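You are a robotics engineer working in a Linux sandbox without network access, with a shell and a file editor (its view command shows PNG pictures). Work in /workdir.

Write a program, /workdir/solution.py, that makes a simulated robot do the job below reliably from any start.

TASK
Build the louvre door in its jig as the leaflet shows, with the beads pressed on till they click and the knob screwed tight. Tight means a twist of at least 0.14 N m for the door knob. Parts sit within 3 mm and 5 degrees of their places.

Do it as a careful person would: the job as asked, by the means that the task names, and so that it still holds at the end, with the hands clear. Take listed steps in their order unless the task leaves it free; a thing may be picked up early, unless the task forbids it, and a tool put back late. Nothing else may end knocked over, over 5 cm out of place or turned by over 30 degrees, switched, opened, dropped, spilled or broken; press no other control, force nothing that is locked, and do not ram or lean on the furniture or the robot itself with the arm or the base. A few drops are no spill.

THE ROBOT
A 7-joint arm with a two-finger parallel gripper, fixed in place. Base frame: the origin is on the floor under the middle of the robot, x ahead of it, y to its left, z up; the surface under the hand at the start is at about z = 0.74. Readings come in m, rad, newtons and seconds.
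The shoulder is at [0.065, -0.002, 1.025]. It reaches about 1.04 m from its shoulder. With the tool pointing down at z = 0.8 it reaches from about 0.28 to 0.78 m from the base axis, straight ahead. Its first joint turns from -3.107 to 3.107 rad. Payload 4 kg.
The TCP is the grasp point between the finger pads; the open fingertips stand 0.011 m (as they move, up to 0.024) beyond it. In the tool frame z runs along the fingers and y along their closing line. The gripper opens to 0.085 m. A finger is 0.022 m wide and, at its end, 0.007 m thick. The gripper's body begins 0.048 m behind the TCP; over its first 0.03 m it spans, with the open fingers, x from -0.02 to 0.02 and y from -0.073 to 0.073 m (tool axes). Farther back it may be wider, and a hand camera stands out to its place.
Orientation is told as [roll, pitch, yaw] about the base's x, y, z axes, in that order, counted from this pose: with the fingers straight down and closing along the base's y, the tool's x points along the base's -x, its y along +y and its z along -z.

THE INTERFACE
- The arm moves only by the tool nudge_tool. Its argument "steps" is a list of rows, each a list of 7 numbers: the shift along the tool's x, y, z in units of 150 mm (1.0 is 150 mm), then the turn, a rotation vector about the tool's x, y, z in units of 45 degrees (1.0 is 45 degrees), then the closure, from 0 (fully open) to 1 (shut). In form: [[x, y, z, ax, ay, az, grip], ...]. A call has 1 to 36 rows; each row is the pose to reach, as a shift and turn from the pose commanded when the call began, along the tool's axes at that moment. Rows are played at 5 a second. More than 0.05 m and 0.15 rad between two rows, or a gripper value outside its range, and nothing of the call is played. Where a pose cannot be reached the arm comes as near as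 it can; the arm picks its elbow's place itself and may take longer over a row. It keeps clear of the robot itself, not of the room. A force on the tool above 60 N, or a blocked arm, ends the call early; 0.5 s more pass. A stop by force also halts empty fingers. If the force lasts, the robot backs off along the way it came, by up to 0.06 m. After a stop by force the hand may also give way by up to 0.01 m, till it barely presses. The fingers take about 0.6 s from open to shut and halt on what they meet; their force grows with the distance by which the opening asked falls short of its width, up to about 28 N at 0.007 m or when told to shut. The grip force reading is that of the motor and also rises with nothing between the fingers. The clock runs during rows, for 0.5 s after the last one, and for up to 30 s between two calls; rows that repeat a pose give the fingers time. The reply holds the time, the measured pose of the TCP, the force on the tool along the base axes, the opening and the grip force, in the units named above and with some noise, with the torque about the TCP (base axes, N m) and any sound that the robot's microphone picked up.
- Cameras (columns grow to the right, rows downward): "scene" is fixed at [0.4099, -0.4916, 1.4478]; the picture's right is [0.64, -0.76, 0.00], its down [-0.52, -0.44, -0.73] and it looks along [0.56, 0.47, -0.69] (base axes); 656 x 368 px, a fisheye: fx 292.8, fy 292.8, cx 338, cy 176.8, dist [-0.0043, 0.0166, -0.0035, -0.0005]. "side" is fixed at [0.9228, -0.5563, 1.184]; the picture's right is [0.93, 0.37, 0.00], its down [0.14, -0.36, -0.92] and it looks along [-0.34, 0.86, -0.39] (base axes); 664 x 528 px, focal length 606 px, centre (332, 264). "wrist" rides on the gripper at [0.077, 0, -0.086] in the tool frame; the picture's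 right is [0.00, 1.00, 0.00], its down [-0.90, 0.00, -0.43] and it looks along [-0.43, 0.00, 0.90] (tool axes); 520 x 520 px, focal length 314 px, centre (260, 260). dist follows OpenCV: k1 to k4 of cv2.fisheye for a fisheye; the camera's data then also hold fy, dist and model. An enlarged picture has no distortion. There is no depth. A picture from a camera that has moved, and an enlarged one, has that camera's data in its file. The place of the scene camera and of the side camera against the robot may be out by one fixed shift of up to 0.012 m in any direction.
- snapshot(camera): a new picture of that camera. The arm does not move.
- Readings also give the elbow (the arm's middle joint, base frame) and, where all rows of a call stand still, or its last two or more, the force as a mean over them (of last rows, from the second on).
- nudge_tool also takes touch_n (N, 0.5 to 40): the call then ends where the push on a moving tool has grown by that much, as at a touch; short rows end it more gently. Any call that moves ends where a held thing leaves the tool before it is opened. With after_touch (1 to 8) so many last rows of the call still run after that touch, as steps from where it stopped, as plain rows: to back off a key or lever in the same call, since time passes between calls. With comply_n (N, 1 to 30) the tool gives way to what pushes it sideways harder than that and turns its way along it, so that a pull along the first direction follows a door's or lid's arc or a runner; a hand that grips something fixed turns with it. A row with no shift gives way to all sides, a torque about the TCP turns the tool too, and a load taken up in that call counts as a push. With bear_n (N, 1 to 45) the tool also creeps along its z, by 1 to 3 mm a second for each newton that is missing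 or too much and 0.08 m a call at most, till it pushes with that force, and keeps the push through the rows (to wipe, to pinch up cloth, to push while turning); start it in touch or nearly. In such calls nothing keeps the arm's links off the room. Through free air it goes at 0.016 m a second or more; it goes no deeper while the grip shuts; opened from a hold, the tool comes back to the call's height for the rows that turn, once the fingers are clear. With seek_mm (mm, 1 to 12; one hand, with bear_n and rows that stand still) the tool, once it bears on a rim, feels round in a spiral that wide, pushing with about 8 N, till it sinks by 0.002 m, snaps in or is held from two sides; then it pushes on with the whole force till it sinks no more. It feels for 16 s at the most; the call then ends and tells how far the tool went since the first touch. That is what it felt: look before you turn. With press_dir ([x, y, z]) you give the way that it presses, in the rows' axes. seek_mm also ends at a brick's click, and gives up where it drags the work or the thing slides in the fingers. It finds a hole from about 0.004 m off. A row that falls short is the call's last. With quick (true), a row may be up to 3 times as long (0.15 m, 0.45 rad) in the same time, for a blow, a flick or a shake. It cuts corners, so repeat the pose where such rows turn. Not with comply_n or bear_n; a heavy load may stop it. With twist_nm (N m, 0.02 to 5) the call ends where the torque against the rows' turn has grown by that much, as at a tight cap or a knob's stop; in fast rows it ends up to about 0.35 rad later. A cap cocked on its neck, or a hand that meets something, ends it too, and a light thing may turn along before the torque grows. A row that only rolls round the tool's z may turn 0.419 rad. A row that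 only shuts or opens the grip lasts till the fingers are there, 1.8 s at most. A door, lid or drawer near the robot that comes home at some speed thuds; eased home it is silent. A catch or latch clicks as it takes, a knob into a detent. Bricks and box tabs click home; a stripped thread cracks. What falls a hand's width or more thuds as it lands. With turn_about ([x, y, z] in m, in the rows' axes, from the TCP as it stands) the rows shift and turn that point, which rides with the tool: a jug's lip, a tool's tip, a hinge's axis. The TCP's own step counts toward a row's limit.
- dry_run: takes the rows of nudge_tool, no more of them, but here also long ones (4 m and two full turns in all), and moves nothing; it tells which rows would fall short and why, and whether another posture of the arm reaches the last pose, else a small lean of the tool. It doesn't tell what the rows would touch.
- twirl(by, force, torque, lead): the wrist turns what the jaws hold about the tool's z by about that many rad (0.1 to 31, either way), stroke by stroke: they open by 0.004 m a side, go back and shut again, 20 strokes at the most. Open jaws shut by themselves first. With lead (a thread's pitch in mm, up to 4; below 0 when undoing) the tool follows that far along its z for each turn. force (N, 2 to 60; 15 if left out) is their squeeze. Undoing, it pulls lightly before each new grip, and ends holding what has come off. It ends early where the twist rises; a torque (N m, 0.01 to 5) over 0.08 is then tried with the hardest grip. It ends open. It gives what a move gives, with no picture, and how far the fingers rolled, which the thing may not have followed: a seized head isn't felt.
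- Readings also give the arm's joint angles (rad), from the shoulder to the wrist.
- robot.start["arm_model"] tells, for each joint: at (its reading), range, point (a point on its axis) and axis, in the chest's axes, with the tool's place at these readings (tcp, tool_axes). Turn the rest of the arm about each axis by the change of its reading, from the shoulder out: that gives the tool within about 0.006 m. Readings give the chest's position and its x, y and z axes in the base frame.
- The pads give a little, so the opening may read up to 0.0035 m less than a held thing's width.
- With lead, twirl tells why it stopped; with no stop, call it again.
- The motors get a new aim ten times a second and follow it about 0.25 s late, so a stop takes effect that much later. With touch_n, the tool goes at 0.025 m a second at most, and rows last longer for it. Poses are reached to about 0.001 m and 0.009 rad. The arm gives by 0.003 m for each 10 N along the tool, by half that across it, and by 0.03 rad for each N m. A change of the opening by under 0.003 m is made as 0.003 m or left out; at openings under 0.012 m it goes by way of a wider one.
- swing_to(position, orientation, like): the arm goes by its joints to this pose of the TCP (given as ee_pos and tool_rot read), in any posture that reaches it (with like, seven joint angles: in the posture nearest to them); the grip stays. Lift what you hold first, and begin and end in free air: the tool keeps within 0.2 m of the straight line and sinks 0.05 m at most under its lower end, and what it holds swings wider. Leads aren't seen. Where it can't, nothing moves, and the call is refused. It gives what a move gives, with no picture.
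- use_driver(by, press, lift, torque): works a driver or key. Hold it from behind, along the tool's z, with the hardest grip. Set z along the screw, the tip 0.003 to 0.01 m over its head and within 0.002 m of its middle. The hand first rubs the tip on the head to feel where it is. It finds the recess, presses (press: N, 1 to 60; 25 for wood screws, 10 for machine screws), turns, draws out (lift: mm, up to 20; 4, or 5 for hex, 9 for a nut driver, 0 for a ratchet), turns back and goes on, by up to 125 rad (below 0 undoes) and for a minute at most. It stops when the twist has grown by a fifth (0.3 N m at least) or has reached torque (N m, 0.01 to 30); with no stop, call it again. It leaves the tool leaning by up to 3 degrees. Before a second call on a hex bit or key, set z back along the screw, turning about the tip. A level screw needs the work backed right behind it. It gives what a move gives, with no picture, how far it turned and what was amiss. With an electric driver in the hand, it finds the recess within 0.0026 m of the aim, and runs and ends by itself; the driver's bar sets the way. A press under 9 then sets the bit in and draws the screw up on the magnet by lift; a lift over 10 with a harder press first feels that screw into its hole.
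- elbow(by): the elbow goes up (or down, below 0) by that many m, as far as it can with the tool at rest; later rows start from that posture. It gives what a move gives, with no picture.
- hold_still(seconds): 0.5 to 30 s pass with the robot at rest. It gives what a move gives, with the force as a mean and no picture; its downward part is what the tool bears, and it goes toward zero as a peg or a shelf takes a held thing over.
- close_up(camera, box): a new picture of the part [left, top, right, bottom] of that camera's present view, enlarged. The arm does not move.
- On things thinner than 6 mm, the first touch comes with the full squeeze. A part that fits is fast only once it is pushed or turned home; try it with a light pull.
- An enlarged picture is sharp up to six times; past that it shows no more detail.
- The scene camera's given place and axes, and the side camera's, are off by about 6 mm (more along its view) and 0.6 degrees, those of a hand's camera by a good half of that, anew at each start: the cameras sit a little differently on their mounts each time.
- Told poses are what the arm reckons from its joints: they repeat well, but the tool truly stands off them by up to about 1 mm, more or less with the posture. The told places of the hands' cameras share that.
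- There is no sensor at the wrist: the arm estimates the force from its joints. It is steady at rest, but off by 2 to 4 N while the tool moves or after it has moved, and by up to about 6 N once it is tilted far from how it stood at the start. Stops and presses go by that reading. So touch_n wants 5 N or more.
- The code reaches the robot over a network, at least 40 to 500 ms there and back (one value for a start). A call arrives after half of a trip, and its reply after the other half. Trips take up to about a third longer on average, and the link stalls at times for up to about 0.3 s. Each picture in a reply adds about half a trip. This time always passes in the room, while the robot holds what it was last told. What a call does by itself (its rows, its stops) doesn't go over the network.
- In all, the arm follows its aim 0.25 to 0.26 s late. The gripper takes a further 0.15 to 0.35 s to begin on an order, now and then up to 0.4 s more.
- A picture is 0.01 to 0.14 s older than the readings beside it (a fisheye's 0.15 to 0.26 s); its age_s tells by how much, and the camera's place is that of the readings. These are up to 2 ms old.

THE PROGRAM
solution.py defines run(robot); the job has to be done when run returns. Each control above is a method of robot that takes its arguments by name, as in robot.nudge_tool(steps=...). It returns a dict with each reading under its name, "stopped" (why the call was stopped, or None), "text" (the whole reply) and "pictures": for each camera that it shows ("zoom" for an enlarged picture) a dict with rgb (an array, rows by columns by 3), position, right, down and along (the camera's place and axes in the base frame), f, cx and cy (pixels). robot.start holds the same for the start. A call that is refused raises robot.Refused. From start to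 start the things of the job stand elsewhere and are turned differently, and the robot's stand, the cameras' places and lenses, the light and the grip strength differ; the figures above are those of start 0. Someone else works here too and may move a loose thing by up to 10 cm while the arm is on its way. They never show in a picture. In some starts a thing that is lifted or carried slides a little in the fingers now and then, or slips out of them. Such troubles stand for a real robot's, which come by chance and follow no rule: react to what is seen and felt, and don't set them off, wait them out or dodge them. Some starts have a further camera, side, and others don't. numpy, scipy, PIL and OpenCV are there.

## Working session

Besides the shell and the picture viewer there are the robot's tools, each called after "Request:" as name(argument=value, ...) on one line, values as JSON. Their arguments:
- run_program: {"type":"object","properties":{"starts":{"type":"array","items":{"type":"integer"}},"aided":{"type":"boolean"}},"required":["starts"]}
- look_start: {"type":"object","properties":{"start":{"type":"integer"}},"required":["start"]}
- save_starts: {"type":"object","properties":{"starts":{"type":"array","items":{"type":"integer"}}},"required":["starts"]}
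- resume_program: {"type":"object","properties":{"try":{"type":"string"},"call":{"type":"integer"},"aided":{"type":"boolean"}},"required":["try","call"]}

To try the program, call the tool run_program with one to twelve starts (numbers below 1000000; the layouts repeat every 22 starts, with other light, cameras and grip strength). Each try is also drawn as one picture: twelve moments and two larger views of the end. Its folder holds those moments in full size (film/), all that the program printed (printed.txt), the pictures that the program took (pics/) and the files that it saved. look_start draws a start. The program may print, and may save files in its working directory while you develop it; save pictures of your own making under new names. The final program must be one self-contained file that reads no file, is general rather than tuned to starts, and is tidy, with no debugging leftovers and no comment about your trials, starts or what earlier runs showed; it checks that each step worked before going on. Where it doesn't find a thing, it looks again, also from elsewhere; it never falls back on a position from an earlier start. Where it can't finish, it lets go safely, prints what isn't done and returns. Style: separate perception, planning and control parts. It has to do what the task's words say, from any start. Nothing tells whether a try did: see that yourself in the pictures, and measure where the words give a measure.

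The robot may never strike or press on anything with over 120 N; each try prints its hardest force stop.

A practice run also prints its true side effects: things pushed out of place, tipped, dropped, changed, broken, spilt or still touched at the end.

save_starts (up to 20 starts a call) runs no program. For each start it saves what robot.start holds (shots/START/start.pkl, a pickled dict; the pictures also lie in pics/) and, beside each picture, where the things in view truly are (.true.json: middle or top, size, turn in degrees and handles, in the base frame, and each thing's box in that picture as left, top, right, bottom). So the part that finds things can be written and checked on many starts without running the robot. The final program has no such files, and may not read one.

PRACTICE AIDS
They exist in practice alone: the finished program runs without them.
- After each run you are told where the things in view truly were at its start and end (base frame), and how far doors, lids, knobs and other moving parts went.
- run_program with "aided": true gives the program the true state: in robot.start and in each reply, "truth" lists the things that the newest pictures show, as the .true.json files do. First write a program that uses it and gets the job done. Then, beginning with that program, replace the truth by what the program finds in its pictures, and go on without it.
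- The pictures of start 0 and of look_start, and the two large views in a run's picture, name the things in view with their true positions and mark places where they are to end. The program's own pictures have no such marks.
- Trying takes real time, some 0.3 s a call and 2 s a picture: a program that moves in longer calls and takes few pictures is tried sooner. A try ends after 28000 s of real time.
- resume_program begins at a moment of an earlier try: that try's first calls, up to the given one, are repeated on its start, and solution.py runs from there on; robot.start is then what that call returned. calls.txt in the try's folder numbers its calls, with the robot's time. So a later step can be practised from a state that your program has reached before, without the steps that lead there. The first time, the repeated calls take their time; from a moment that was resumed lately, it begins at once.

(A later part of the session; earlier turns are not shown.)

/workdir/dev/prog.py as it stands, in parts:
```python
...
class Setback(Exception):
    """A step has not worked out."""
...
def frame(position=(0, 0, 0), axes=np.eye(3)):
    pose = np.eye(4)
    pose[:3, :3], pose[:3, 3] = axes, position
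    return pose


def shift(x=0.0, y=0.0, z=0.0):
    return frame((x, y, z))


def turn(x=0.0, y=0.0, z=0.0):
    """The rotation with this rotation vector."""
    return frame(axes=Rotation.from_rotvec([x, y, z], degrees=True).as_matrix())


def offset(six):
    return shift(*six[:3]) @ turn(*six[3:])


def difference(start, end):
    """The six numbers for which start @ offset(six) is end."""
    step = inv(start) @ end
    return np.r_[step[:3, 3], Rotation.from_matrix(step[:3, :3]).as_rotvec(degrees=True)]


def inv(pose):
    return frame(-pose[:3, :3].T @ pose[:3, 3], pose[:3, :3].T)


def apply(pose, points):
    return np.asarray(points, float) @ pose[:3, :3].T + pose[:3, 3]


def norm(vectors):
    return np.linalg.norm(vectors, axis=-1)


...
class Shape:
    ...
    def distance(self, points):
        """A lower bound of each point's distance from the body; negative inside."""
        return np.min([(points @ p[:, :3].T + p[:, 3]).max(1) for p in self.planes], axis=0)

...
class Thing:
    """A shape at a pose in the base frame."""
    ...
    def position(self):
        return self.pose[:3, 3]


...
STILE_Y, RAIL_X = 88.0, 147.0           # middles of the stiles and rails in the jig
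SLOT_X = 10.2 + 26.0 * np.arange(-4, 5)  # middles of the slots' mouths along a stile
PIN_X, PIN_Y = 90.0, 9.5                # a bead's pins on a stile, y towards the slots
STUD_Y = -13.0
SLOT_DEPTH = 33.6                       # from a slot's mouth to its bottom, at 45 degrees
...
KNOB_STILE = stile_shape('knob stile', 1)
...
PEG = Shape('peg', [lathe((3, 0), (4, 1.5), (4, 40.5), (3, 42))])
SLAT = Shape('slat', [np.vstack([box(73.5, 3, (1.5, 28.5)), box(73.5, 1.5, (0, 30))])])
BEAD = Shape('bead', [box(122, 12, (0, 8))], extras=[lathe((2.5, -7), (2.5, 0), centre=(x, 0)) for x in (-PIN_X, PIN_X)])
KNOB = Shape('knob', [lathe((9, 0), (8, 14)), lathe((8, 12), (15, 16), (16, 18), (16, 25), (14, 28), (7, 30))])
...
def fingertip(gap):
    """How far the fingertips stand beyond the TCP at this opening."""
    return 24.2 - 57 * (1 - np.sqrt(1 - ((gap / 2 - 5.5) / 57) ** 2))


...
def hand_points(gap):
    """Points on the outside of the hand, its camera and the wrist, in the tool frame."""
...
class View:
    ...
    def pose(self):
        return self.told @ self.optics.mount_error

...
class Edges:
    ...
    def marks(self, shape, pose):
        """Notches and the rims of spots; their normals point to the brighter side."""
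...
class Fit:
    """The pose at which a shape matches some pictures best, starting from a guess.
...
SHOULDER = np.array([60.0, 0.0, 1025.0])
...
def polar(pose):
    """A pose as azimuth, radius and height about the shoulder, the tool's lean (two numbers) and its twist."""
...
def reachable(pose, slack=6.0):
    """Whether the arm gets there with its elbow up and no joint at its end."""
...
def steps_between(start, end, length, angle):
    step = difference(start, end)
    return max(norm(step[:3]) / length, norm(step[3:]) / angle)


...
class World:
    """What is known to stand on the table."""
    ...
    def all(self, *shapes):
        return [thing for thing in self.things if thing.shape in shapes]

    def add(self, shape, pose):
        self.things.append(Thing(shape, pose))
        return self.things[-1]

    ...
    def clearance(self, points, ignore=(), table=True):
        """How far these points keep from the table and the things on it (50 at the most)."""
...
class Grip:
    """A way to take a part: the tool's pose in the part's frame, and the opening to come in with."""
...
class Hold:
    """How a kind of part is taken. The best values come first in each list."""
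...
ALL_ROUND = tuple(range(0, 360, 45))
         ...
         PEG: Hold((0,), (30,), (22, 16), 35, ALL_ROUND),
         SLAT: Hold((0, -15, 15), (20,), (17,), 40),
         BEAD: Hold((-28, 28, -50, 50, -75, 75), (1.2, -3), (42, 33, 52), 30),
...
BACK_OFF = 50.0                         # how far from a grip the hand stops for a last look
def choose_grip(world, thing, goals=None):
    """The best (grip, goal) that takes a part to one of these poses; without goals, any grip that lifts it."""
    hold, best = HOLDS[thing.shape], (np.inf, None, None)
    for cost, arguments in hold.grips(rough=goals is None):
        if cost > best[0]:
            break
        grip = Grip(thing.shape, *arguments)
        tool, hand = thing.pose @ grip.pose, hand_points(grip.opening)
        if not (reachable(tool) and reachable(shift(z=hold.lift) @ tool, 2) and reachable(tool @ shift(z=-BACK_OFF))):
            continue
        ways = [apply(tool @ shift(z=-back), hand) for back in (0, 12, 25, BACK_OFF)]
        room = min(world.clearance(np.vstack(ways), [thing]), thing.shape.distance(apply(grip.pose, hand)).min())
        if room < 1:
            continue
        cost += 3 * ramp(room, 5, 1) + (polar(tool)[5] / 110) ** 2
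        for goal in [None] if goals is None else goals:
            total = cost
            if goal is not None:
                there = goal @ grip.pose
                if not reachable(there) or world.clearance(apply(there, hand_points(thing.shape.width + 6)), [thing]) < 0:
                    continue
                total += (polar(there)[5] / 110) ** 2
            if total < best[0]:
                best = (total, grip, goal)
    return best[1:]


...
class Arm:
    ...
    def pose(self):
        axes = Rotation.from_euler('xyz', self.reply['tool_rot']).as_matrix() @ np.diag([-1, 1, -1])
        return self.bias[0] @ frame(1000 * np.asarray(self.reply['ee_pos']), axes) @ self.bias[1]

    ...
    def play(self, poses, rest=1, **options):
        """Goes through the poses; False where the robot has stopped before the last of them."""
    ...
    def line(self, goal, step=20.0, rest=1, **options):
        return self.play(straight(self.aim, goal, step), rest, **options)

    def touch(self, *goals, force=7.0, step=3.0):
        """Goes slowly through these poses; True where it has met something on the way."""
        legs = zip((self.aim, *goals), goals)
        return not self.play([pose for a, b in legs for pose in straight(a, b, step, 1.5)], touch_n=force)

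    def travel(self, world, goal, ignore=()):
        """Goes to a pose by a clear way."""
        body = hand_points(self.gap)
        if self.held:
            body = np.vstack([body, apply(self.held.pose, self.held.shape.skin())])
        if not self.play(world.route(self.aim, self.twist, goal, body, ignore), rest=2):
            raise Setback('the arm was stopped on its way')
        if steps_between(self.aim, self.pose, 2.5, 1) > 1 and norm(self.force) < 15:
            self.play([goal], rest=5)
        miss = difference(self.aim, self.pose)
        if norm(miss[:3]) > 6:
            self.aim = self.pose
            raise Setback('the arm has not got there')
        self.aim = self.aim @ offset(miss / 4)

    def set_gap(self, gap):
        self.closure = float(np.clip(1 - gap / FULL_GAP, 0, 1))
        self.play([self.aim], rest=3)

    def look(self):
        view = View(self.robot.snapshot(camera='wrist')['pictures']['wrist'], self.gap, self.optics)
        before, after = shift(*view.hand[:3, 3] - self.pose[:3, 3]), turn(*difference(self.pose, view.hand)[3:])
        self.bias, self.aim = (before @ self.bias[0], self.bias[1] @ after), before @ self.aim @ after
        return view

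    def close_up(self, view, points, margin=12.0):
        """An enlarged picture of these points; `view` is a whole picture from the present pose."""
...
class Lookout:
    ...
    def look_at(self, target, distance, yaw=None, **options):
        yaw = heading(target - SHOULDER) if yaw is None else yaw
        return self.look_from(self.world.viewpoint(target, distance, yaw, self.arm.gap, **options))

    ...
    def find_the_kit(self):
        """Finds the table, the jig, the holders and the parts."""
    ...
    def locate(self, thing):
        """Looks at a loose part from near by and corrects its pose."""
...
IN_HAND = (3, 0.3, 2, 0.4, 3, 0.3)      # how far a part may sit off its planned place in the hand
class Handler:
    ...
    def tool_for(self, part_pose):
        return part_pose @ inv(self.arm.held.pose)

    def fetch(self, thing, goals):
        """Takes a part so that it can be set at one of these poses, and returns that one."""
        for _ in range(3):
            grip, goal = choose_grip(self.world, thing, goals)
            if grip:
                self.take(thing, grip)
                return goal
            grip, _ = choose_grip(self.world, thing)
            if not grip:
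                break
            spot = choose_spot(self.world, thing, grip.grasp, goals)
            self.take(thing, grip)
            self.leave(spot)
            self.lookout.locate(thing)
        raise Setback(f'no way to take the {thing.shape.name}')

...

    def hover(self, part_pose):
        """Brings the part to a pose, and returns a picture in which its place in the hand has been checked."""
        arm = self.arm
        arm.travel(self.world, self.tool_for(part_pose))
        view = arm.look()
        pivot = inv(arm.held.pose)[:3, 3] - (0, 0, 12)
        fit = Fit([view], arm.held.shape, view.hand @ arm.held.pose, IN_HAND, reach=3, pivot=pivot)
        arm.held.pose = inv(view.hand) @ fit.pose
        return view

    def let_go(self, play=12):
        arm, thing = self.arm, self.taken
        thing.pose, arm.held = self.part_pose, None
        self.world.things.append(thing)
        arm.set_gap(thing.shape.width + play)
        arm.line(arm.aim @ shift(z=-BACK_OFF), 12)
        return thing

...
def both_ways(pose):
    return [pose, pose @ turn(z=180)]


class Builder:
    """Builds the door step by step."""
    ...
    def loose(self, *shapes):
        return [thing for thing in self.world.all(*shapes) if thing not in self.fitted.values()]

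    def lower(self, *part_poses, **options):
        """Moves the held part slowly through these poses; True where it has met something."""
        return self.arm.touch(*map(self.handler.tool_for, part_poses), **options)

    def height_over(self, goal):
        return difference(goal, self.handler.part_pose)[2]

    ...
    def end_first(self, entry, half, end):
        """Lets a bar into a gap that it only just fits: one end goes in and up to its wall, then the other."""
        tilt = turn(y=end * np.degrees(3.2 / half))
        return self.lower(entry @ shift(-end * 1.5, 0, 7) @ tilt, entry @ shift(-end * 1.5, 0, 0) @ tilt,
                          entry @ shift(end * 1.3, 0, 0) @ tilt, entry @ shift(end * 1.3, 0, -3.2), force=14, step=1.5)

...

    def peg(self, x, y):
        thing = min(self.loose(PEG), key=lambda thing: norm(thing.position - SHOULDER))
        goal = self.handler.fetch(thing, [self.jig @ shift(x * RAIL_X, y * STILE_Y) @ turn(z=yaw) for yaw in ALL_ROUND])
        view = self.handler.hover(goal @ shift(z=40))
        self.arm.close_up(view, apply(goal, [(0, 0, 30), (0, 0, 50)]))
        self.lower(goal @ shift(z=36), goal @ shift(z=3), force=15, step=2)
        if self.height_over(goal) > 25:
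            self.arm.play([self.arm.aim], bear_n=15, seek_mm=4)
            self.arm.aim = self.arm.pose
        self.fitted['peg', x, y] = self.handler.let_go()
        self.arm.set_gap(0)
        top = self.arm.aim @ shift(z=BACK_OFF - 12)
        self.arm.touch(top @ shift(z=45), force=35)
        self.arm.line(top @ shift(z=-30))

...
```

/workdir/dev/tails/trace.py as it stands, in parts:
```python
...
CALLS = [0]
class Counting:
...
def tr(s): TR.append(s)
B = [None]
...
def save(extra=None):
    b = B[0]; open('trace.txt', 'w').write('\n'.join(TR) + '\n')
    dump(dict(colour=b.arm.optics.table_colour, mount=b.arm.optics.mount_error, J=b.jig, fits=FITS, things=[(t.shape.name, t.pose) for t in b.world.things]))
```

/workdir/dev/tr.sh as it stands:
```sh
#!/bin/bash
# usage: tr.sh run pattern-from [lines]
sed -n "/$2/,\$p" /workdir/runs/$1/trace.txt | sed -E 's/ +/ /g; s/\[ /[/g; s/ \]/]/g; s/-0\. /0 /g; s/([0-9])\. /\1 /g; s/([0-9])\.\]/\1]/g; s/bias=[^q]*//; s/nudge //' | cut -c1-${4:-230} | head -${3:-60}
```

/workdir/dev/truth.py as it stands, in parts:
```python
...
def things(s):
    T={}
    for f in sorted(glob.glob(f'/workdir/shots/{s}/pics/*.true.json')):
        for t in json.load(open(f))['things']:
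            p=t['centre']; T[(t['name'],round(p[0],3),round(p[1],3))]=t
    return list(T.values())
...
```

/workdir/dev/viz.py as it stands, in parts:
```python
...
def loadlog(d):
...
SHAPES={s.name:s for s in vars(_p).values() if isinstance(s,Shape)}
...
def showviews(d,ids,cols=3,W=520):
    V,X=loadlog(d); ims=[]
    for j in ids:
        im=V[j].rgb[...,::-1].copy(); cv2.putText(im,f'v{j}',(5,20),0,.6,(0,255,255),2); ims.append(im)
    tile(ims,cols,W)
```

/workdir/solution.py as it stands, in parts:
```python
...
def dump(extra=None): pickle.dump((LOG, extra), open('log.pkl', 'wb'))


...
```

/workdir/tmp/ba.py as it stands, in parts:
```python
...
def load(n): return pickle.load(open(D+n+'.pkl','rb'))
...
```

```bash
cd /workdir; dev/tr.sh 016_start1 '== rail' 400 | grep -v "^ view" | grep "touch_n\|bear\|fit\|==\|!!" | head -90
```

```text
== rail [-1]
 fit26 rail v[24] d=[-2.77 1.64 -0.01 0 0 0.91] sup=0.99/0.90 n=204
 fit27 rail v[25] d=[1.14 0.7 -0.01 0 0 -0.27] sup=0.00/0.03 n=265
!! the rail is no longer where it was
== rail [-1]
 fit28 rail v[26] d=[-1.72 0.97 0 0 0 -0.01] sup=0.98/0.89 n=170
 fit29 rail v[27] d=[0.3 -0.28 0.32 0.01 0 -0.01] sup=0.99/0.92 n=262
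 #75 n=12 {'touch_n': 9} F=[1.4 2.7 -1.2] gap=62.4 | err=[-0.1 0.8 0.7 -0.2 -0.1 0.1]
 fit30 rail v[28] d=[0.16 -0.24 -0.21 -0.05 -0.31 0] sup=0.99/0.94 n=216
 #80 n=22 {'touch_n': 14} F=[0 1.5 -3.5] gap=42.0 | err=[-0.3 0.8 -0.3 0.2 -0.1 0] part=[-147.5 0.9 12.1]
 #81 n=10 {'touch_n': 14} F=[0.1 0.9 -1.8] gap=42.0 stopped in row 10: TOUCH' | err=[-0.1 -0.2 -7.5 -0.1 0.2 0] part=[-147.2 0.1 -0.5]
== rail [1]
 fit31 rail v[29] d=[-0.1 1.02 0.02 0 0 0.45] sup=0.99/0.89 n=201
 fit32 rail v[30] d=[0.3 -0.15 0.65 0 -0.02 0.03] sup=0.99/0.92 n=266
 #89 n=11 {'touch_n': 9} F=[0.5 1.8 -2.1] gap=62.4 | err=[0 0.1 -0.8 0.1 0.2 0]
 fit33 rail v[31] d=[-0.68 0.27 -2.18 0.14 -0.31 -0.05] sup=0.98/0.89 n=224
 #94 n=21 {'touch_n': 14} F=[3.4 1 -3.4] gap=42.0 | err=[0.5 0.2 0.8 -0.2 0 -0] part=[148.5 -0.6 11.2]
 #95 n=10 {'touch_n': 14} F=[-0.1 1.2 -0.9] gap=42.0 stopped in row 10: TOUCH' | err=[1.8 0.7 -6.5 -0.1 0 -0.1] part=[147.8 -0.5 -1.3]
== peg [-1, -1]
 fit34 peg v[32] d=[-0.04 -1.74 -0.03 0.45 0.45 0] sup=0.73/0.00 n=15
 #101 n=11 {'touch_n': 9} F=[1.2 1.6 -2] gap=22.3 | err=[-1.2 0.2 1.1 -0.1 0 0.2]
 fit35 peg v[33] d=[0.17 0.03 -0.77 0.05 -0.55 0] sup=0.64/0.00 n=8
 #107 n=20 {'touch_n': 15} F=[-0.6 1.8 -0.6] gap=7.7 stopped in row 10: TOUCH' | err=[0.4 0.5 -25.2 -0.1 -0.1 -0.2] part=[-146.6 -87.6 28.2]
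 #108 n=2 {'bear_n': 15, 'seek_mm': 4} F=[0.2 2.7 4.6] gap=7.7 stopped in row 2: it sank and bears again, or is held from two sides; the commanded pose is now the measured one | err=[-1.8 1.1 29.8 0.6 0.3 0] part=[-146.3 -89.7 -1.
 #112 n=29 {'touch_n': 35} F=[-0.4 0 1.9] gap=0.0 stopped in row 19: TOUCH' | err=[1.6 -0.3 -44.7 -0.1 0.5 -0.1]
== peg [-1, 1]
 fit36 peg v[35] d=[0.13 -0.81 -0.03 0.17 0.06 0] sup=0.74/0.00 n=15
 #117 n=11 {'touch_n': 9} F=[0.7 1.8 -3.2] gap=22.1 | err=[-0.4 -0.8 1.9 0 -0.3 0]
 fit37 peg v[36] d=[-0.75 0.05 0.41 0.01 0.67 -0] sup=0.69/0.00 n=8
 #123 n=21 {'touch_n': 15} F=[0.5 1 -1.7] gap=7.7 | err=[0 0 0.4 -0.3 -0.1 -0] part=[-146.7 87.8 2.6]
 #127 n=29 {'touch_n': 35} F=[-1.1 2.1 3.1] gap=0.0 stopped in row 22: TOUCH' | err=[4.1 -0.4 -41.4 -0.3 0.6 0]
== peg [1, -1]
 fit38 peg v[38] d=[0.89 -1.52 -0.04 0.87 1.08 -0] sup=0.70/0.00 n=15
 #133 n=11 {'touch_n': 9} F=[0 1.6 -2.7] gap=22.1 | err=[2.6 1.7 1.6 -0.4 0.5 0.3]
 fit39 peg v[39] d=[-0.78 0.47 4.42 0.29 0.37 -0] sup=0.62/0.00 n=7
 #140 n=23 {'touch_n': 15} F=[-0.3 1.8 -1.3] gap=7.7 stopped in row 12: TOUCH' | err=[2 -1.9 -29.6 0.2 0.3 -0.1] part=[147 -85.1 32.6]
 #141 n=2 {'bear_n': 15, 'seek_mm': 4} F=[-0.5 1.7 5.1] gap=7.7 stopped in row 2: it sank and bears again, or is held from two sides; the commanded pose is now the measured one | err=[2.1 1.5 28.6 0.1 -0.1 -0.2] part=[149.6 -87.4 
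 #145 n=29 {'touch_n': 35} F=[-0.9 3.2 1.5] gap=0.0 stopped in row 21: TOUCH' | err=[3.4 -0.5 -44.8 -0.1 0.5 -0.1]
== peg [1, 1]
 fit40 peg v[41] d=[0.85 -0.19 -0.03 0.75 0.81 -0] sup=0.76/0.00 n=15
 #151 n=11 {'touch_n': 9} F=[-0.9 1.4 -0.8] gap=22.1 | err=[0.1 2 3.2 -0.5 0.2 0.2]
 fit41 peg v[42] d=[-0.17 0.17 1.44 0.1 -0.87 0] sup=0.67/0.00 n=8
 #158 n=21 {'touch_n': 15} F=[0.7 0.6 -1.5] gap=7.7 stopped in row 13: TOUCH' | err=[2.1 -0.8 -25.6 0 0.3 -0.2] part=[148 90.6 28.6]
 #159 n=2 {'bear_n': 15, 'seek_mm': 4} F=[0.2 1.2 4.8] gap=7.7 stopped in row 2: it sank and bears again, or is held from two sides; the commanded pose is now the measured one | err=[-1 -0.9 27.2 -0.1 0.5 -0.1] part=[146.1 87.8 1.
 #163 n=29 {'touch_n': 35} F=[-0.8 1.9 1.3] gap=0.0 stopped in row 22: TOUCH' | err=[1.9 -0.3 -44.2 0 0.2 0]
== slat [0]
 fit42 slat v[44] d=[2.24 0.35 -0.07 0.02 0 -0.03] sup=0.88/0.00 n=90
 #168 n=11 {'touch_n': 9} F=[0.5 1 -1.1] gap=16.8 | err=[0.1 -0.1 1 0 -0.2 -0.1]
 #172 n=21 {'touch_n': 6} F=[0.6 0.1 -0.2] gap=6.0 stopped in row 16: TOUCH' | err=[0.2 2.6 -19.5 0.1 0 0] part=[-324.9 191.4 -12.7]
```

```bash
cd /workdir && cat >> dev/viz.py <<'E'
def world_of(X):
    w=World()
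    for n,p in X['things']: w.add(SHAPES[n],p)
    return w
E
python3 - <<'E'
import sys; sys.path.insert(0,'/workdir/dev')
from viz import *
V,X=loadlog('016_start1'); w=world_of(X); J=X['J']
s=w.all(SLAT)[0]
for idx,out in ((0,14),(8,26),(8,20)):
  slot=J@shift(SLOT_X[idx],0,30)@turn(y=45)@turn(z=90)
  for yaw in (0,180):
    g=Grip(SLAT,0,20,17,yaw); tool=s.pose@g.pose; print('pick',reachable(tool),polar(tool)[5].round(),w.clearance(apply(tool,hand_points(17)),[s]))
    for goal in both_ways(slot@shift(z=out-SLOT_DEPTH)):
        T=goal@g.pose; P=apply(T,hand_points(12)); print(idx,reachable(T),polar(T).round(),[(t.shape.name,round(t.shape.distance(apply(inv(t.pose),P)).min(),1)) for t in w.things if t.shape.distance(apply(inv(t.pose),P)).min()<5])
showviews('016_start1',[32,33,34,37,40,43,44],4,450)
E
```

```text
pick True 61.0 0.5
0 True [-10. 431. 800.  44.   8.  10.] []
0 False [ -10.  431.  800.   44.    8. -170.] []
pick True -119.0 0.5
0 False [ -10.  431.  800.   44.    8. -170.] []
0 True [-10. 431. 800.  44.   8.  10.] []
pick True 61.0 0.5
8 True [-34. 515. 808.  37.  25.  34.] [('rail', np.float64(-0.6))]
8 True [ -34.  515.  808.   37.   25. -146.] [('rail', np.float64(-0.6))]
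pick True -119.0 0.5
8 True [ -34.  515.  808.   37.   25. -146.] [('rail', np.float64(-0.6))]
8 True [-34. 515. 808.  37.  25.  34.] [('rail', np.float64(-0.6))]
pick True 61.0 0.5
8 True [-34. 513. 804.  37.  25.  34.] [('rail', np.float64(-4.9))]
8 True [ -34.  513.  804.   37.   25. -146.] [('rail', np.float64(-4.9))]
pick True -119.0 0.5
8 True [ -34.  513.  804.   37.   25. -146.] [('rail', np.float64(-4.9))]
8 True [-34. 513. 804.  37.  25.  34.] [('rail', np.float64(-4.9))]
```

View /workdir/tmp/a.png

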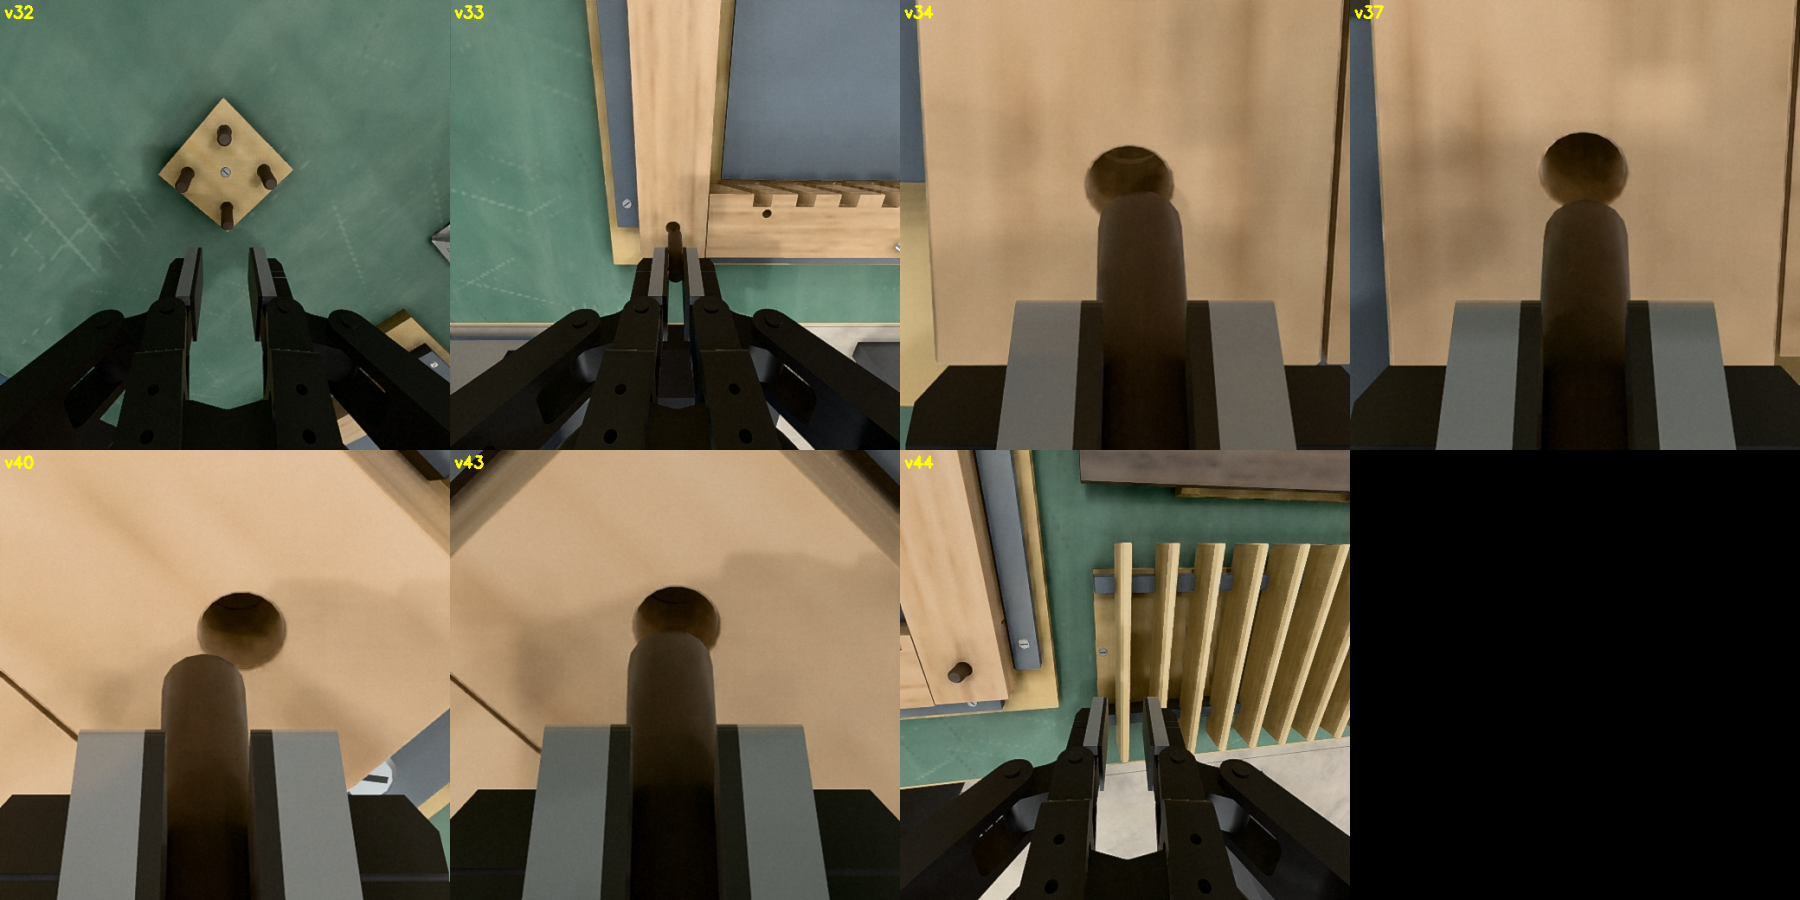

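```bash
cd /workdir && python3 - <<'E'
p='dev/src/40_control.py'; s=open(p).read()
a=s.index("        if steps_between(self.aim, self.pose, 2.5, 1)"); b=s.index("    def set_gap")
s=s[:a]+'''        for _ in range(3):
            if steps_between(self.aim, self.pose, 1.1, 0.6) < 1:
                self.aim = self.aim @ offset(difference(self.aim, self.pose) / 4)
                return
            self.aim = self.pose
            if norm(self.force) > 15 or not self.line(goal, 5, rest=2):
                break
        if steps_between(self.aim, self.pose, 3, 1.5) > 1 or steps_between(self.aim, goal, 1, 1) > 1:
            raise Setback('the arm has not got there')

'''+s[b:]
open(p,'w').write(s)
p='dev/src/32_grips.py'; s=open(p).read()
s=s.replace("SLAT: Hold((0, -15, 15), (20,), (17,), 40)","SLAT: Hold((0, -15, 15), (21,), (15, 13), 40)")
s=s.replace("hand_points(thing.shape.width + 6)), [thing]) < 0","hand_points(thing.shape.width)), [thing]) < 0")
open(p,'w').write(s)
p='dev/src/52_handler.py'; s=open(p).read()
a=s.index("    def hover("); b=s.index("    def let_go")
s=s[:a]+'''    def hover(self, part_pose, *marks):
        """Brings the part to a pose and checks its place in the hand; returns pictures, with close-ups of the marks."""
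        arm = self.arm
        arm.travel(self.world, self.tool_for(part_pose))
        views = [arm.look()]
        views += [arm.close_up(views[0], points) for points in marks]
        pivot = inv(arm.held.pose)[:3, 3] - (0, 0, 12)
        fit = Fit(views, arm.held.shape, views[0].hand @ arm.held.pose, IN_HAND, reach=3, pivot=pivot)
        arm.held.pose = inv(views[0].hand) @ fit.pose
        return views

'''+s[b:]
open(p,'w').write(s)
p='dev/src/54_builder.py'; s=open(p).read()
a=s.index("    def peg(")
s=s[:a]+'''    def sight(self, views, thing):
        """Corrects the pose of a part of the door by these pictures."""
        screens = [other for other in self.fitted.values() if other is not thing and other.shape is not SLAT]
        if self.arm.held:
            screens.append(Thing(self.arm.held.shape, self.handler.part_pose))
        screens = [other for other in screens if other.position[2] + other.shape.high[2] > thing.position[2] + 35]
        fit = Fit(views, thing.shape, thing.pose, (1, 1, 0.02, 0.003, 0.003, 0.3), reach=2.5, screens=screens)
        thing.pose = fit.pose
        return fit

    def peg(self, x, y):
        thing = min(self.loose(PEG), key=lambda thing: norm(thing.position - SHOULDER))
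        rail = self.fitted['rail', x]
        place = self.jig @ shift(x * RAIL_X, y * STILE_Y)
        goal = self.handler.fetch(thing, [place @ turn(z=yaw) for yaw in ALL_ROUND])
        self.sight(self.handler.hover(goal @ shift(z=44), apply(goal, [(0, 0, 30), (0, 0, 55)])), rail)
        goal[:3, 3] = min(apply(rail.pose, [(-STILE_Y, 0, 0), (STILE_Y, 0, 0)]), key=lambda hole: norm(hole - place[:3, 3]))
        self.lower(goal @ shift(z=38), goal @ shift(z=3), force=12, step=2)
        if self.height_over(goal) > 25:
            self.arm.play([self.arm.aim], bear_n=15, seek_mm=4)
        thing = self.fitted['peg', x, y] = self.handler.let_go(rise=20)
        thing.pose = goal
        self.press(apply(goal, (0, 0, 42)), 20, 30)

    def press(self, point, over, force):
        """Presses on a point with the shut fingers."""
        arm = self.arm
        pose = shift(*point) @ frame(axes=arm.aim[:3, :3]) @ shift(z=-fingertip(0))
        arm.set_gap(0)
        arm.touch(pose @ shift(z=-over), pose @ shift(z=25), force=force)
        print('press', difference(pose, arm.pose), arm.reply['text'].splitlines()[-1][:100])
        arm.line(pose @ shift(z=-25))

    def slat(self, index):
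        thing = min(self.loose(SLAT), key=lambda thing: norm(thing.position - self.jig[:3, 3]))
        slot = self.jig @ shift(SLOT_X[index], 0, 30) @ turn(y=45) @ turn(z=90)
        out = 14 if index < 8 else 26
        mouth = self.handler.fetch(thing, both_ways(slot @ shift(z=out - SLOT_DEPTH))) @ shift(z=SLOT_DEPTH - out)
        views = self.handler.hover(mouth @ shift(z=22))
        for name in ('knob stile', 'plain stile'):
            Fit(views, self.fitted[name].shape, self.fitted[name].pose, (1, 1, 0.02, 0.003, 0.003, 0.3), reach=2.5,
                screens=[Thing(SLAT, self.handler.part_pose)])
        self.end_first(mouth @ shift(z=2), 73.5, 1)
        self.lower(mouth @ shift(z=out - SLOT_DEPTH), force=10)
        thing = self.fitted['slat', index] = self.handler.let_go(6)
        thing.pose = mouth @ shift(z=-SLOT_DEPTH)
        self.arm.look()

    def bead(self, name):
        stile, thing = self.fitted[name], min(self.loose(BEAD), key=lambda thing: norm(thing.position - SHOULDER))
        side = 1 if stile.shape is KNOB_STILE else -1
        self.lookout.locate(thing)
        seat = shift(0, side * PIN_Y, 30)
        goal = self.handler.fetch(thing, both_ways(stile.pose @ seat))
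        seat = inv(stile.pose) @ goal
        self.sight(self.handler.hover(shift(*-20 * side * stile.pose[:3, 1]) @ goal @ shift(z=26)), stile)
        goal = stile.pose @ seat
        self.arm.line(self.handler.tool_for(goal @ shift(z=24)))
        self.lower(goal @ shift(z=12), goal @ shift(z=-8), force=12, step=1.5)
        if self.height_over(goal) > 5:
            self.arm.play([self.arm.aim], bear_n=12, seek_mm=3)
        thing = self.fitted['bead', name] = self.handler.let_go(rise=25)
        thing.pose = goal
        self.arm.look()
        for x in (-PIN_X, PIN_X):
            self.arm.set_gap(0)
            self.arm.line(shift(*apply(goal, (x, 0, 30))) @ frame(axes=self.arm.aim[:3, :3]) @ shift(z=-fingertip(0)))
            self.press(apply(goal, (x, 0, 8)), 15, 40)

    def knob(self):
        stile, thing = self.fitted['knob stile'], self.loose(KNOB)[0]
        self.lookout.locate(thing)
        goal = self.handler.fetch(thing, [stile.pose @ shift(0, STUD_Y, 30) @ turn(z=yaw) for yaw in ALL_ROUND])
        self.handler.hover(goal @ shift(z=35), apply(goal, [(0, 0, 0), (0, 0, 60)]))
        self.lower(goal @ shift(z=20), goal @ shift(z=-5), force=7, step=2)
        for _ in range(3):
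            self.arm.reply = self.arm.robot.twirl(by=31, force=25, torque=0.2, lead=1)
            print(self.arm.reply['text'][-420:], self.height_over(goal))
            if self.arm.reply['stopped']:
                break
        self.arm.aim = self.arm.pose
        self.handler.let_go(25)
'''
open(p,'w').write(s)
p='dev/src/52_handler.py'; s=open(p).read()
s=s.replace("def let_go(self, play=12):","def let_go(self, play=12, rise=BACK_OFF):").replace("arm.line(arm.aim @ shift(z=-BACK_OFF), 12)","arm.line(arm.aim @ shift(z=-rise), 12)")
open(p,'w').write(s)
p='dev/src/52_handler.py'; s=open(p).read()
s=s.replace("            if not grip:\n                break","            if not grip or thing.shape in (SLAT, PEG):\n                break")
open(p,'w').write(s)
E
cat > dev/build.py <<'E'
import sys,glob,pickle,base64,zlib
src=''.join(open(f).read().rstrip('\n')+'\n\n\n' for f in sorted(glob.glob('/workdir/dev/src/*.py')))
src=src.rstrip('\n')+'\n'
open('/workdir/dev/prog.py','w').write(src)
for t in sys.argv[1:]:
    if t.startswith('resume:'):
        _,run,step=t.split(':'); C=pickle.load(open(f'/workdir/runs/{run}/ckpt.pkl','rb'))
        c=[c for c in C if c['step']==int(step)][0]; print('resume at call',c['calls'])
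        src+=f"\nimport base64,zlib\nRESUME=pickle.loads(zlib.decompress(base64.b64decode({base64.b64encode(zlib.compress(pickle.dumps(c)))!r})))\n"
    else: src+='\n\n'+open(f'/workdir/dev/tails/{t}.py').read()
open('/workdir/solution.py','w').write(src)
compile(src,'solution.py','exec'); print('built',len(src.splitlines()),'lines')
E
cat >> dev/tails/trace.py <<'E'
RESUME = None
CKPT = []
def checkpoint(step):
    b = B[0]; a = b.arm; T = b.world.things
    CKPT.append(pickle.loads(pickle.dumps(dict(step=step, calls=CALLS[0], things=[(t.shape.name, t.pose) for t in T], fitted={k: T.index(t) for k, t in b.fitted.items() if t in T},
        arm=(a.aim, a.bias, a.closure), optics=vars(a.optics), jig=b.jig, table=b.world.table, clutter=b.world.clutter))))
    pickle.dump(CKPT, open('ckpt.pkl', 'wb'))
def restore(c):
    b = B[0]; a = b.arm; S = {s.name: s for s in globals().values() if isinstance(s, Shape)}
    for n, p in c['things']: b.world.add(S[n], p)
    b.fitted = {k: b.world.things[i] for k, i in c['fitted'].items()}
    a.aim, a.bias, a.closure = c['arm']; vars(a.optics).update(c['optics']); b.jig, b.world.table, b.world.clutter = c['jig'], c['table'], c['clutter']; CALLS[0] = c['calls']
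    return c['step']
E
cat > dev/tails/t1.py <<'E'
def run(robot):
    b = B[0] = Builder(Counting(robot)); first = 0
    try:
        if RESUME: first = restore(RESUME)
        else: b.jig = b.lookout.find_the_kit()
        steps = [(b.stile,), (b.stile,), (b.rail, -1), (b.rail, 1), (b.peg, -1, -1), (b.peg, -1, 1), (b.peg, 1, -1), (b.peg, 1, 1)] + [(b.slat, k) for k in range(9)] + [(b.bead, 'plain stile'), (b.bead, 'knob stile'), (b.knob,)]
        for k, (f, *a) in list(enumerate(steps))[first:]:
            checkpoint(k)
            for _ in range(3):
                try:
                    tr(f'== {k} {f.__name__} {a}'); f(*a); break
                except Setback as e:
                    tr(f'!! {e}'); print(e)
                    if b.arm.held: raise
        b.lookout.look_at(b.jig[:3, 3], 300)
    except Exception as e:
        import traceback; print(traceback.format_exc()[-400:])
    save()
E
python3 dev/build.py log trace t1
```

```text
built 1367 lines
```

Request:
run_program(starts=[1], aided=true)

```text
start 1: the program ran to its end; ended at 888 s after 373 calls; force stops 0; side effects: none; picture: runs/017_start1/film.png
truly, at the start (base frame, m): knob stile middle [0.487, 0.099, 0.761], turned -4.0 degrees; plain stile middle [0.508, 0.179, 0.755], turned -2.0 degrees; door rail middle [0.664, -0.518, 0.755], turned -173.0 degrees; door rail middle [0.521, 0.35, 0.755], turned -84.0 degrees; walnut peg middle [0.587, 0.278, 0.767], turned 180.0 degrees; walnut peg middle [0.587, 0.242, 0.767], turned 180.0 degrees; walnut peg middle [0.623, 0.278, 0.767], turned 180.0 degrees; walnut peg middle [0.623, 0.242, 0.767], turned 180.0 degrees; louvre slat middle [0.39, -0.391, 0.77], turned -90.0 degrees; louvre slat middle [0.39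, -0.417, 0.77], turned -90.0 degrees; louvre slat middle [0.39, -0.443, 0.77], turned -90.0 degrees; louvre slat middle [0.39, -0.469, 0.77], turned -90.0 degrees; louvre slat middle [0.39, -0.495, 0.77], turned -90.0 degrees; louvre slat middle [0.39, -0.521, 0.77], turned -90.0 degrees; louvre slat middle [0.39, -0.547, 0.77], turned -90.0 degrees; louvre slat middle [0.39, -0.573, 0.77], turned -90.0 degrees
truly, at the end (base frame, m): knob stile middle [0.397, -0.15, 0.773], turned -90.0 degrees; plain stile middle [0.573, -0.15, 0.767], turned -90.0 degrees; door rail middle [0.485, -0.297, 0.767], turned -90.0 degrees; door rail middle [0.485, -0.003, 0.767], turned -90.0 degrees; walnut peg middle [0.573, -0.003, 0.773], turned 135.0 degrees; walnut peg middle [0.397, -0.003, 0.773], turned 135.0 degrees; walnut peg middle [0.573, -0.297, 0.773], turned 102.0 degrees; walnut peg middle [0.397, -0.298, 0.773], turned 105.0 degrees; louvre slat middle [0.39, -0.391, 0.77], turned -90.0 degrees; louvre slat middle [0.39, -0.417, 0.77], turned -90.0 degrees; louvre slat middle [0.485, -0.044, 0.768], turned -90.0 degrees; louvre slat middle [0.485, -0.07, 0.768], turned -90.0 degrees; louvre slat middle [0.485, -0.096, 0.768], turned -90.0 degrees; louvre slat middle [0.486, -0.122, 0.768], turned -90.0 degrees; louvre slat middle [0.485, -0.148, 0.768], turned -90.0 degrees; louvre slat middle [0.485, -0.174, 0.768], turned -90.0 degrees
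the rail is no longer where it was
press [ 0.99  0.37 -0.25 -0.25  0.1  -0.24] stopped in row 16: the force on the tool changed by as much as was asked; the commanded pose now lie
press [ 1.17 -0.05  0.15  0.03  0.33  0.06] stopped in row 17: the force on the tool changed by as much as was asked; the commanded pose now lie
press [ 0.51  0.14 -0.89  0.16  0.03 -0.02] stopped in row 16: the force on the tool changed by as much as was asked; the commanded pose now lie
press [ 3.31 -0.73 -0.97 -0.06  0.74  0.07] stopped in row 19: the force on the tool changed by as much as was asked; the commanded pose now lie
the slat is no longer where it was
the slat is no longer where it was
the slat is no longer where it was
the slat is no longer where it was
the slat is no longer where it was
the slat is no longer where it was
the fingers have missed the bead
the fingers have missed the bead
the fingers have missed the bead
the fingers have missed the bead
the fingers have missed the bead
the fingers have missed the bead
tool_rot: [-0.159, 0.063, -2.794]
force: [2.0, 1.3, -1.2]
mean force: [3.9, 1.09, -0.18]
moment: [-0.25, 0.36, -0.14]
finger_gap: 0.0
gripper_force: 34.7
joint angles: [-0.021, 0.59, 0.735, 1.983, -0.665, 0.932, 1.504]
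elbow: [0.297, -0.0119, 1.3719]
chest position: [-0.0001, 0.0, 1.0249]
chest axes: [[1.0, 0.0, 0.0], [0.0, 1.0, 0.0], [0.0, 0.0, 1.0]]
fingers rolled: 7.854
strokes: 5
stopped: the grip shut on nothing 20.794066988667282
```

```bash
cd /workdir; dev/tr.sh 017_start1 '== 4 ' 600 200 | grep "touch_n\|bear\|fit\|==\|!!" | grep -v "touch_n': 9\|touch_n': 30"| head -75
```

```text
== 4 peg [-1, -1]
 fit34 peg v[32] d=[0.24 -1.45 -0.03 0.71 0.18 -0] sup=0.66/0.00 n=15
 fit35 peg v[33, 34] d=[0.18 -0.18 -0.35 -0.07 -0.09 -0.01] sup=0.94/0.00 n=78
 fit36 rail v[33, 34] d=[0 0.47 0 0 0 0.05] sup=0.99/0.00 n=216
 #119 n=23 {'touch_n': 12} F=[0.1 1 -2.5] gap=7.7 | err=[-0.3 0.3 -0.1 0 0.4 -0.2] part=[-146.9 -87.4 2.1]
== 5 peg [-1, 1]
 fit37 peg v[35] d=[-2.3 1.57 0 2.53 2.53 0] sup=0.73/0.00 n=15
 fit38 peg v[36, 37] d=[1.43 -1.2 -2.11 -0.93 -3.04 -0.02] sup=0.95/0.00 n=99
 fit39 rail v[36, 37] d=[0.56 0.05 0.01 0 0 -0.08] sup=0.92/0.94 n=188
 #135 n=22 {'touch_n': 12} F=[0.8 0.4 -2.1] gap=7.7 | err=[-0.5 -0.2 0 0.1 -0.1 0] part=[-147.4 88.5 2.7]
== 6 peg [1, -1]
 fit40 peg v[38] d=[-1.01 0.51 -0.01 2.5 2.3 0] sup=0.68/0.00 n=15
 fit41 peg v[39, 40] d=[1.71 -1.18 -1.94 -0.89 -3.38 -0.01] sup=0.96/0.00 n=100
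 fit42 rail v[39, 40] d=[0.99 -0.09 -0.01 0 0 0.15] sup=0.98/0.00 n=153
 #151 n=22 {'touch_n': 12} F=[-0.2 1.4 -1.3] gap=7.7 | err=[-0.4 -0.2 0.2 0.3 0 -0.1] part=[146.3 -88.2 1.6]
== 7 peg [1, 1]
 fit43 peg v[41] d=[1.47 -0.52 -0.04 0.59 0.27 0] sup=0.75/0.00 n=15
 fit44 peg v[42, 43] d=[-0.62 0.08 0.22 0.21 -0.69 -0.01] sup=0.96/0.00 n=86
 fit45 rail v[42, 43] d=[-0.72 -0.19 0.01 0 0 -0.49] sup=0.86/0.93 n=186
 #166 n=23 {'touch_n': 12} F=[0.6 2.6 -1.3] gap=7.7 | err=[-0.2 -0.3 0.1 -0.2 0.2 0] part=[147.1 88.6 1.7]
== 8 slat [0]
 fit46 slat v[44] d=[0.74 0.3 0.36 0 0 -0.91] sup=0.89/0.00 n=88
 fit47 slat v[45] d=[1.58 -0.06 0.64 0 -1.39 -0] sup=0.92/0.00 n=69
 fit48 knob stile v[45] d=[0 0.52 0 0 0 -0.07] sup=0.00/0.00 n=1
 fit49 plain stile v[45] d=[0.86 0.31 0 0 0 -0.03] sup=0.55/0.77 n=188
 #182 n=21 {'touch_n': 14} F=[0.4 1.6 -2.1] gap=6.0 | err=[0.1 0 -0.4 0.2 0 0.1] part=[-94.4 1.5 29.5]
 #183 n=8 {'touch_n': 10} F=[2.2 0.6 -4] gap=6.0 | err=[0 0.7 -0.5 0.1 0 0.1] part=[-106.9 0 16.1]
== 9 slat [1]
 fit50 slat v[47] d=[0.21 0.37 0.22 0 0 -0.93] sup=0.94/0.00 n=88
 fit51 slat v[48] d=[0.91 -0.05 2.06 -0.01 -1.4 0.03] sup=0.84/0.00 n=71
 fit52 knob stile v[48] d=[0.09 0.92 0 0 0 -0.25] sup=0.22/0.20 n=23
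 fit53 plain stile v[48] d=[0.17 -0.02 -0.03 0 0 0.13] sup=0.77/0.80 n=357
 #195 n=22 {'touch_n': 14} F=[1.8 2.4 -1.7] gap=6.0 | err=[0.5 0.5 -0.3 0.1 0.2 0.1] part=[-68.2 1.9 29.1]
 #196 n=8 {'touch_n': 10} F=[1.6 -0.3 -2.1] gap=6.0 | err=[0.4 0.4 0.1 0 0.1 -0] part=[-81.4 0.5 15.8]
== 10 slat [2]
 fit54 slat v[50] d=[0.03 0.41 0.33 0 0 -0.96] sup=0.95/0.00 n=88
 fit55 slat v[51] d=[0.6 -0.05 1.84 -0.01 -1.45 0.02] sup=0.77/0.00 n=72
 fit56 knob stile v[51] d=[-0.55 -0.83 0 0 0 0.17] sup=0.24/0.19 n=41
 fit57 plain stile v[51] d=[0.16 -0.02 -0.02 0 0 0.09] sup=0.80/0.83 n=347
 #208 n=22 {'touch_n': 14} F=[0.9 1.3 -1.2] gap=6.0 | err=[0.5 0.4 -0.2 0.2 -0.1 -0] part=[-42.4 1.8 29.1]
 #209 n=8 {'touch_n': 10} F=[2.1 -0.2 -2.6] gap=6.0 | err=[0.2 0.6 -0.3 0.1 -0.2 0] part=[-55.1 0 16]
== 11 slat [3]
 fit58 slat v[53] d=[-0.67 0.55 0.23 0 0 -0.94] sup=0.95/0.00 n=88
 fit59 slat v[54] d=[0.6 -0.01 1.08 -0.01 -1.53 0.01] sup=0.90/0.00 n=70
 fit60 knob stile v[54] d=[-0.02 0.86 0 0 0 -0.21] sup=0.41/0.48 n=67
 fit61 plain stile v[54] d=[0.31 -0.06 -0.02 0 0 0.05] sup=0.80/0.83 n=281
 #221 n=21 {'touch_n': 14} F=[-1.3 1.3 -2.1] gap=6.0 | err=[-0.6 0.2 0.2 0 -0.2 0.1] part=[-16.6 0.5 28.9]
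 #222 n=8 {'touch_n': 10} F=[1.6 0.6 -2.4] gap=6.0 | err=[0.1 0.8 -0.2 0 0.1 0] part=[-28.9 0.1 15.8]
== 12 slat [4]
 fit62 slat v[56] d=[-1.2 0.51 0.31 0 0 -0.94] sup=0.93/0.00 n=88
 fit63 slat v[57] d=[0.11 -0.06 -1.86 -0.16 -2.23 -0] sup=0.91/0.00 n=66
 fit64 knob stile v[57] d=[0.05 0.49 0 0 0 -0.06] sup=0.54/0.59 n=81
 fit65 plain stile v[57] d=[-0.22 -0.09 -0.01 0 0 0.04] sup=0.83/0.86 n=258
 #234 n=19 {'touch_n': 14} F=[-1.4 -0.1 -2.6] gap=6.0 | err=[-0.2 0.5 -0.3 0.2 -0.1 0.2] part=[9.8 1 29.1]
 #235 n=8 {'touch_n': 10} F=[1 1.1 -0.8] gap=6.0 | err=[0.2 0.3 0.3 0.2 -0.1 0.2] part=[-3.8 0.1 15.8]
== 13 slat [5]
 fit66 slat v[59] d=[-1.62 0.58 0.3 0 0 -0.94] sup=0.96/0.00 n=88
 fit67 slat v[60] d=[0.32 -0.02 1.05 0 -1.62 0] sup=0.89/0.00 n=70
 fit68 knob stile v[60] d=[-0.15 0.8 0 0 0 -0.12] sup=0.50/0.64 n=91
 fit69 plain stile v[60] d=[-0.19 -0.03 -0.02 0 0 0.04] sup=0.83/0.86 n=228
 #247 n=21 {'touch_n': 14} F=[0.3 2 -2.1] gap=6.0 | err=[-0.5 0.1 -0.3 0.1 0.1 0] part=[35.6 0.9 29.3]
 #248 n=8 {'touch_n': 10} F=[0.6 -0.6 -2.6] gap=6.0 | err=[0.4 0.4 -0.2 0 0.1 0] part=[22.8 0.5 16]
== 14 slat [6]
 fit70 slat v[62] d=[-2.26 0.53 0.37 0 0 -0.92] sup=0.97/0.00 n=86
 fit71 slat v[63] d=[1.01 0.05 0.42 -0.01 -1.27 0] sup=0.90/0.00 n=70
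 fit72 knob stile v[63] d=[0.7 0.91 0 0 0 0.01] sup=0.50/0.69 n=97
 fit73 plain stile v[63] d=[0.07 -0.29 -0.02 0 0 0.04] sup=0.77/0.76 n=220
 #260 n=21 {'touch_n': 14} F=[2.2 3.7 -1.4] gap=6.0 | err=[-0.4 -0.3 -0.9 -0.1 0.1 0.1] part=[61.9 1 30]
 #261 n=8 {'touch_n': 10} F=[1.7 -0.6 -2.3] gap=6.0 | err=[0.1 0.4 -0.9 -0.2 0 0.1] part=[49.3 0.1 16.4]
== 15 slat [7]
 fit74 slat v[65] d=[-2.86 6.37 0.03 0 0 -1.05] sup=0.28/0.00 n=69
!! the slat is no longer where it was
== 15 slat [7]
 fit75 slat v[66] d=[-1.81 6.42 0.02 0 0 -0.99] sup=0.29/0.00 n=69
!! the slat is no longer where it was
```

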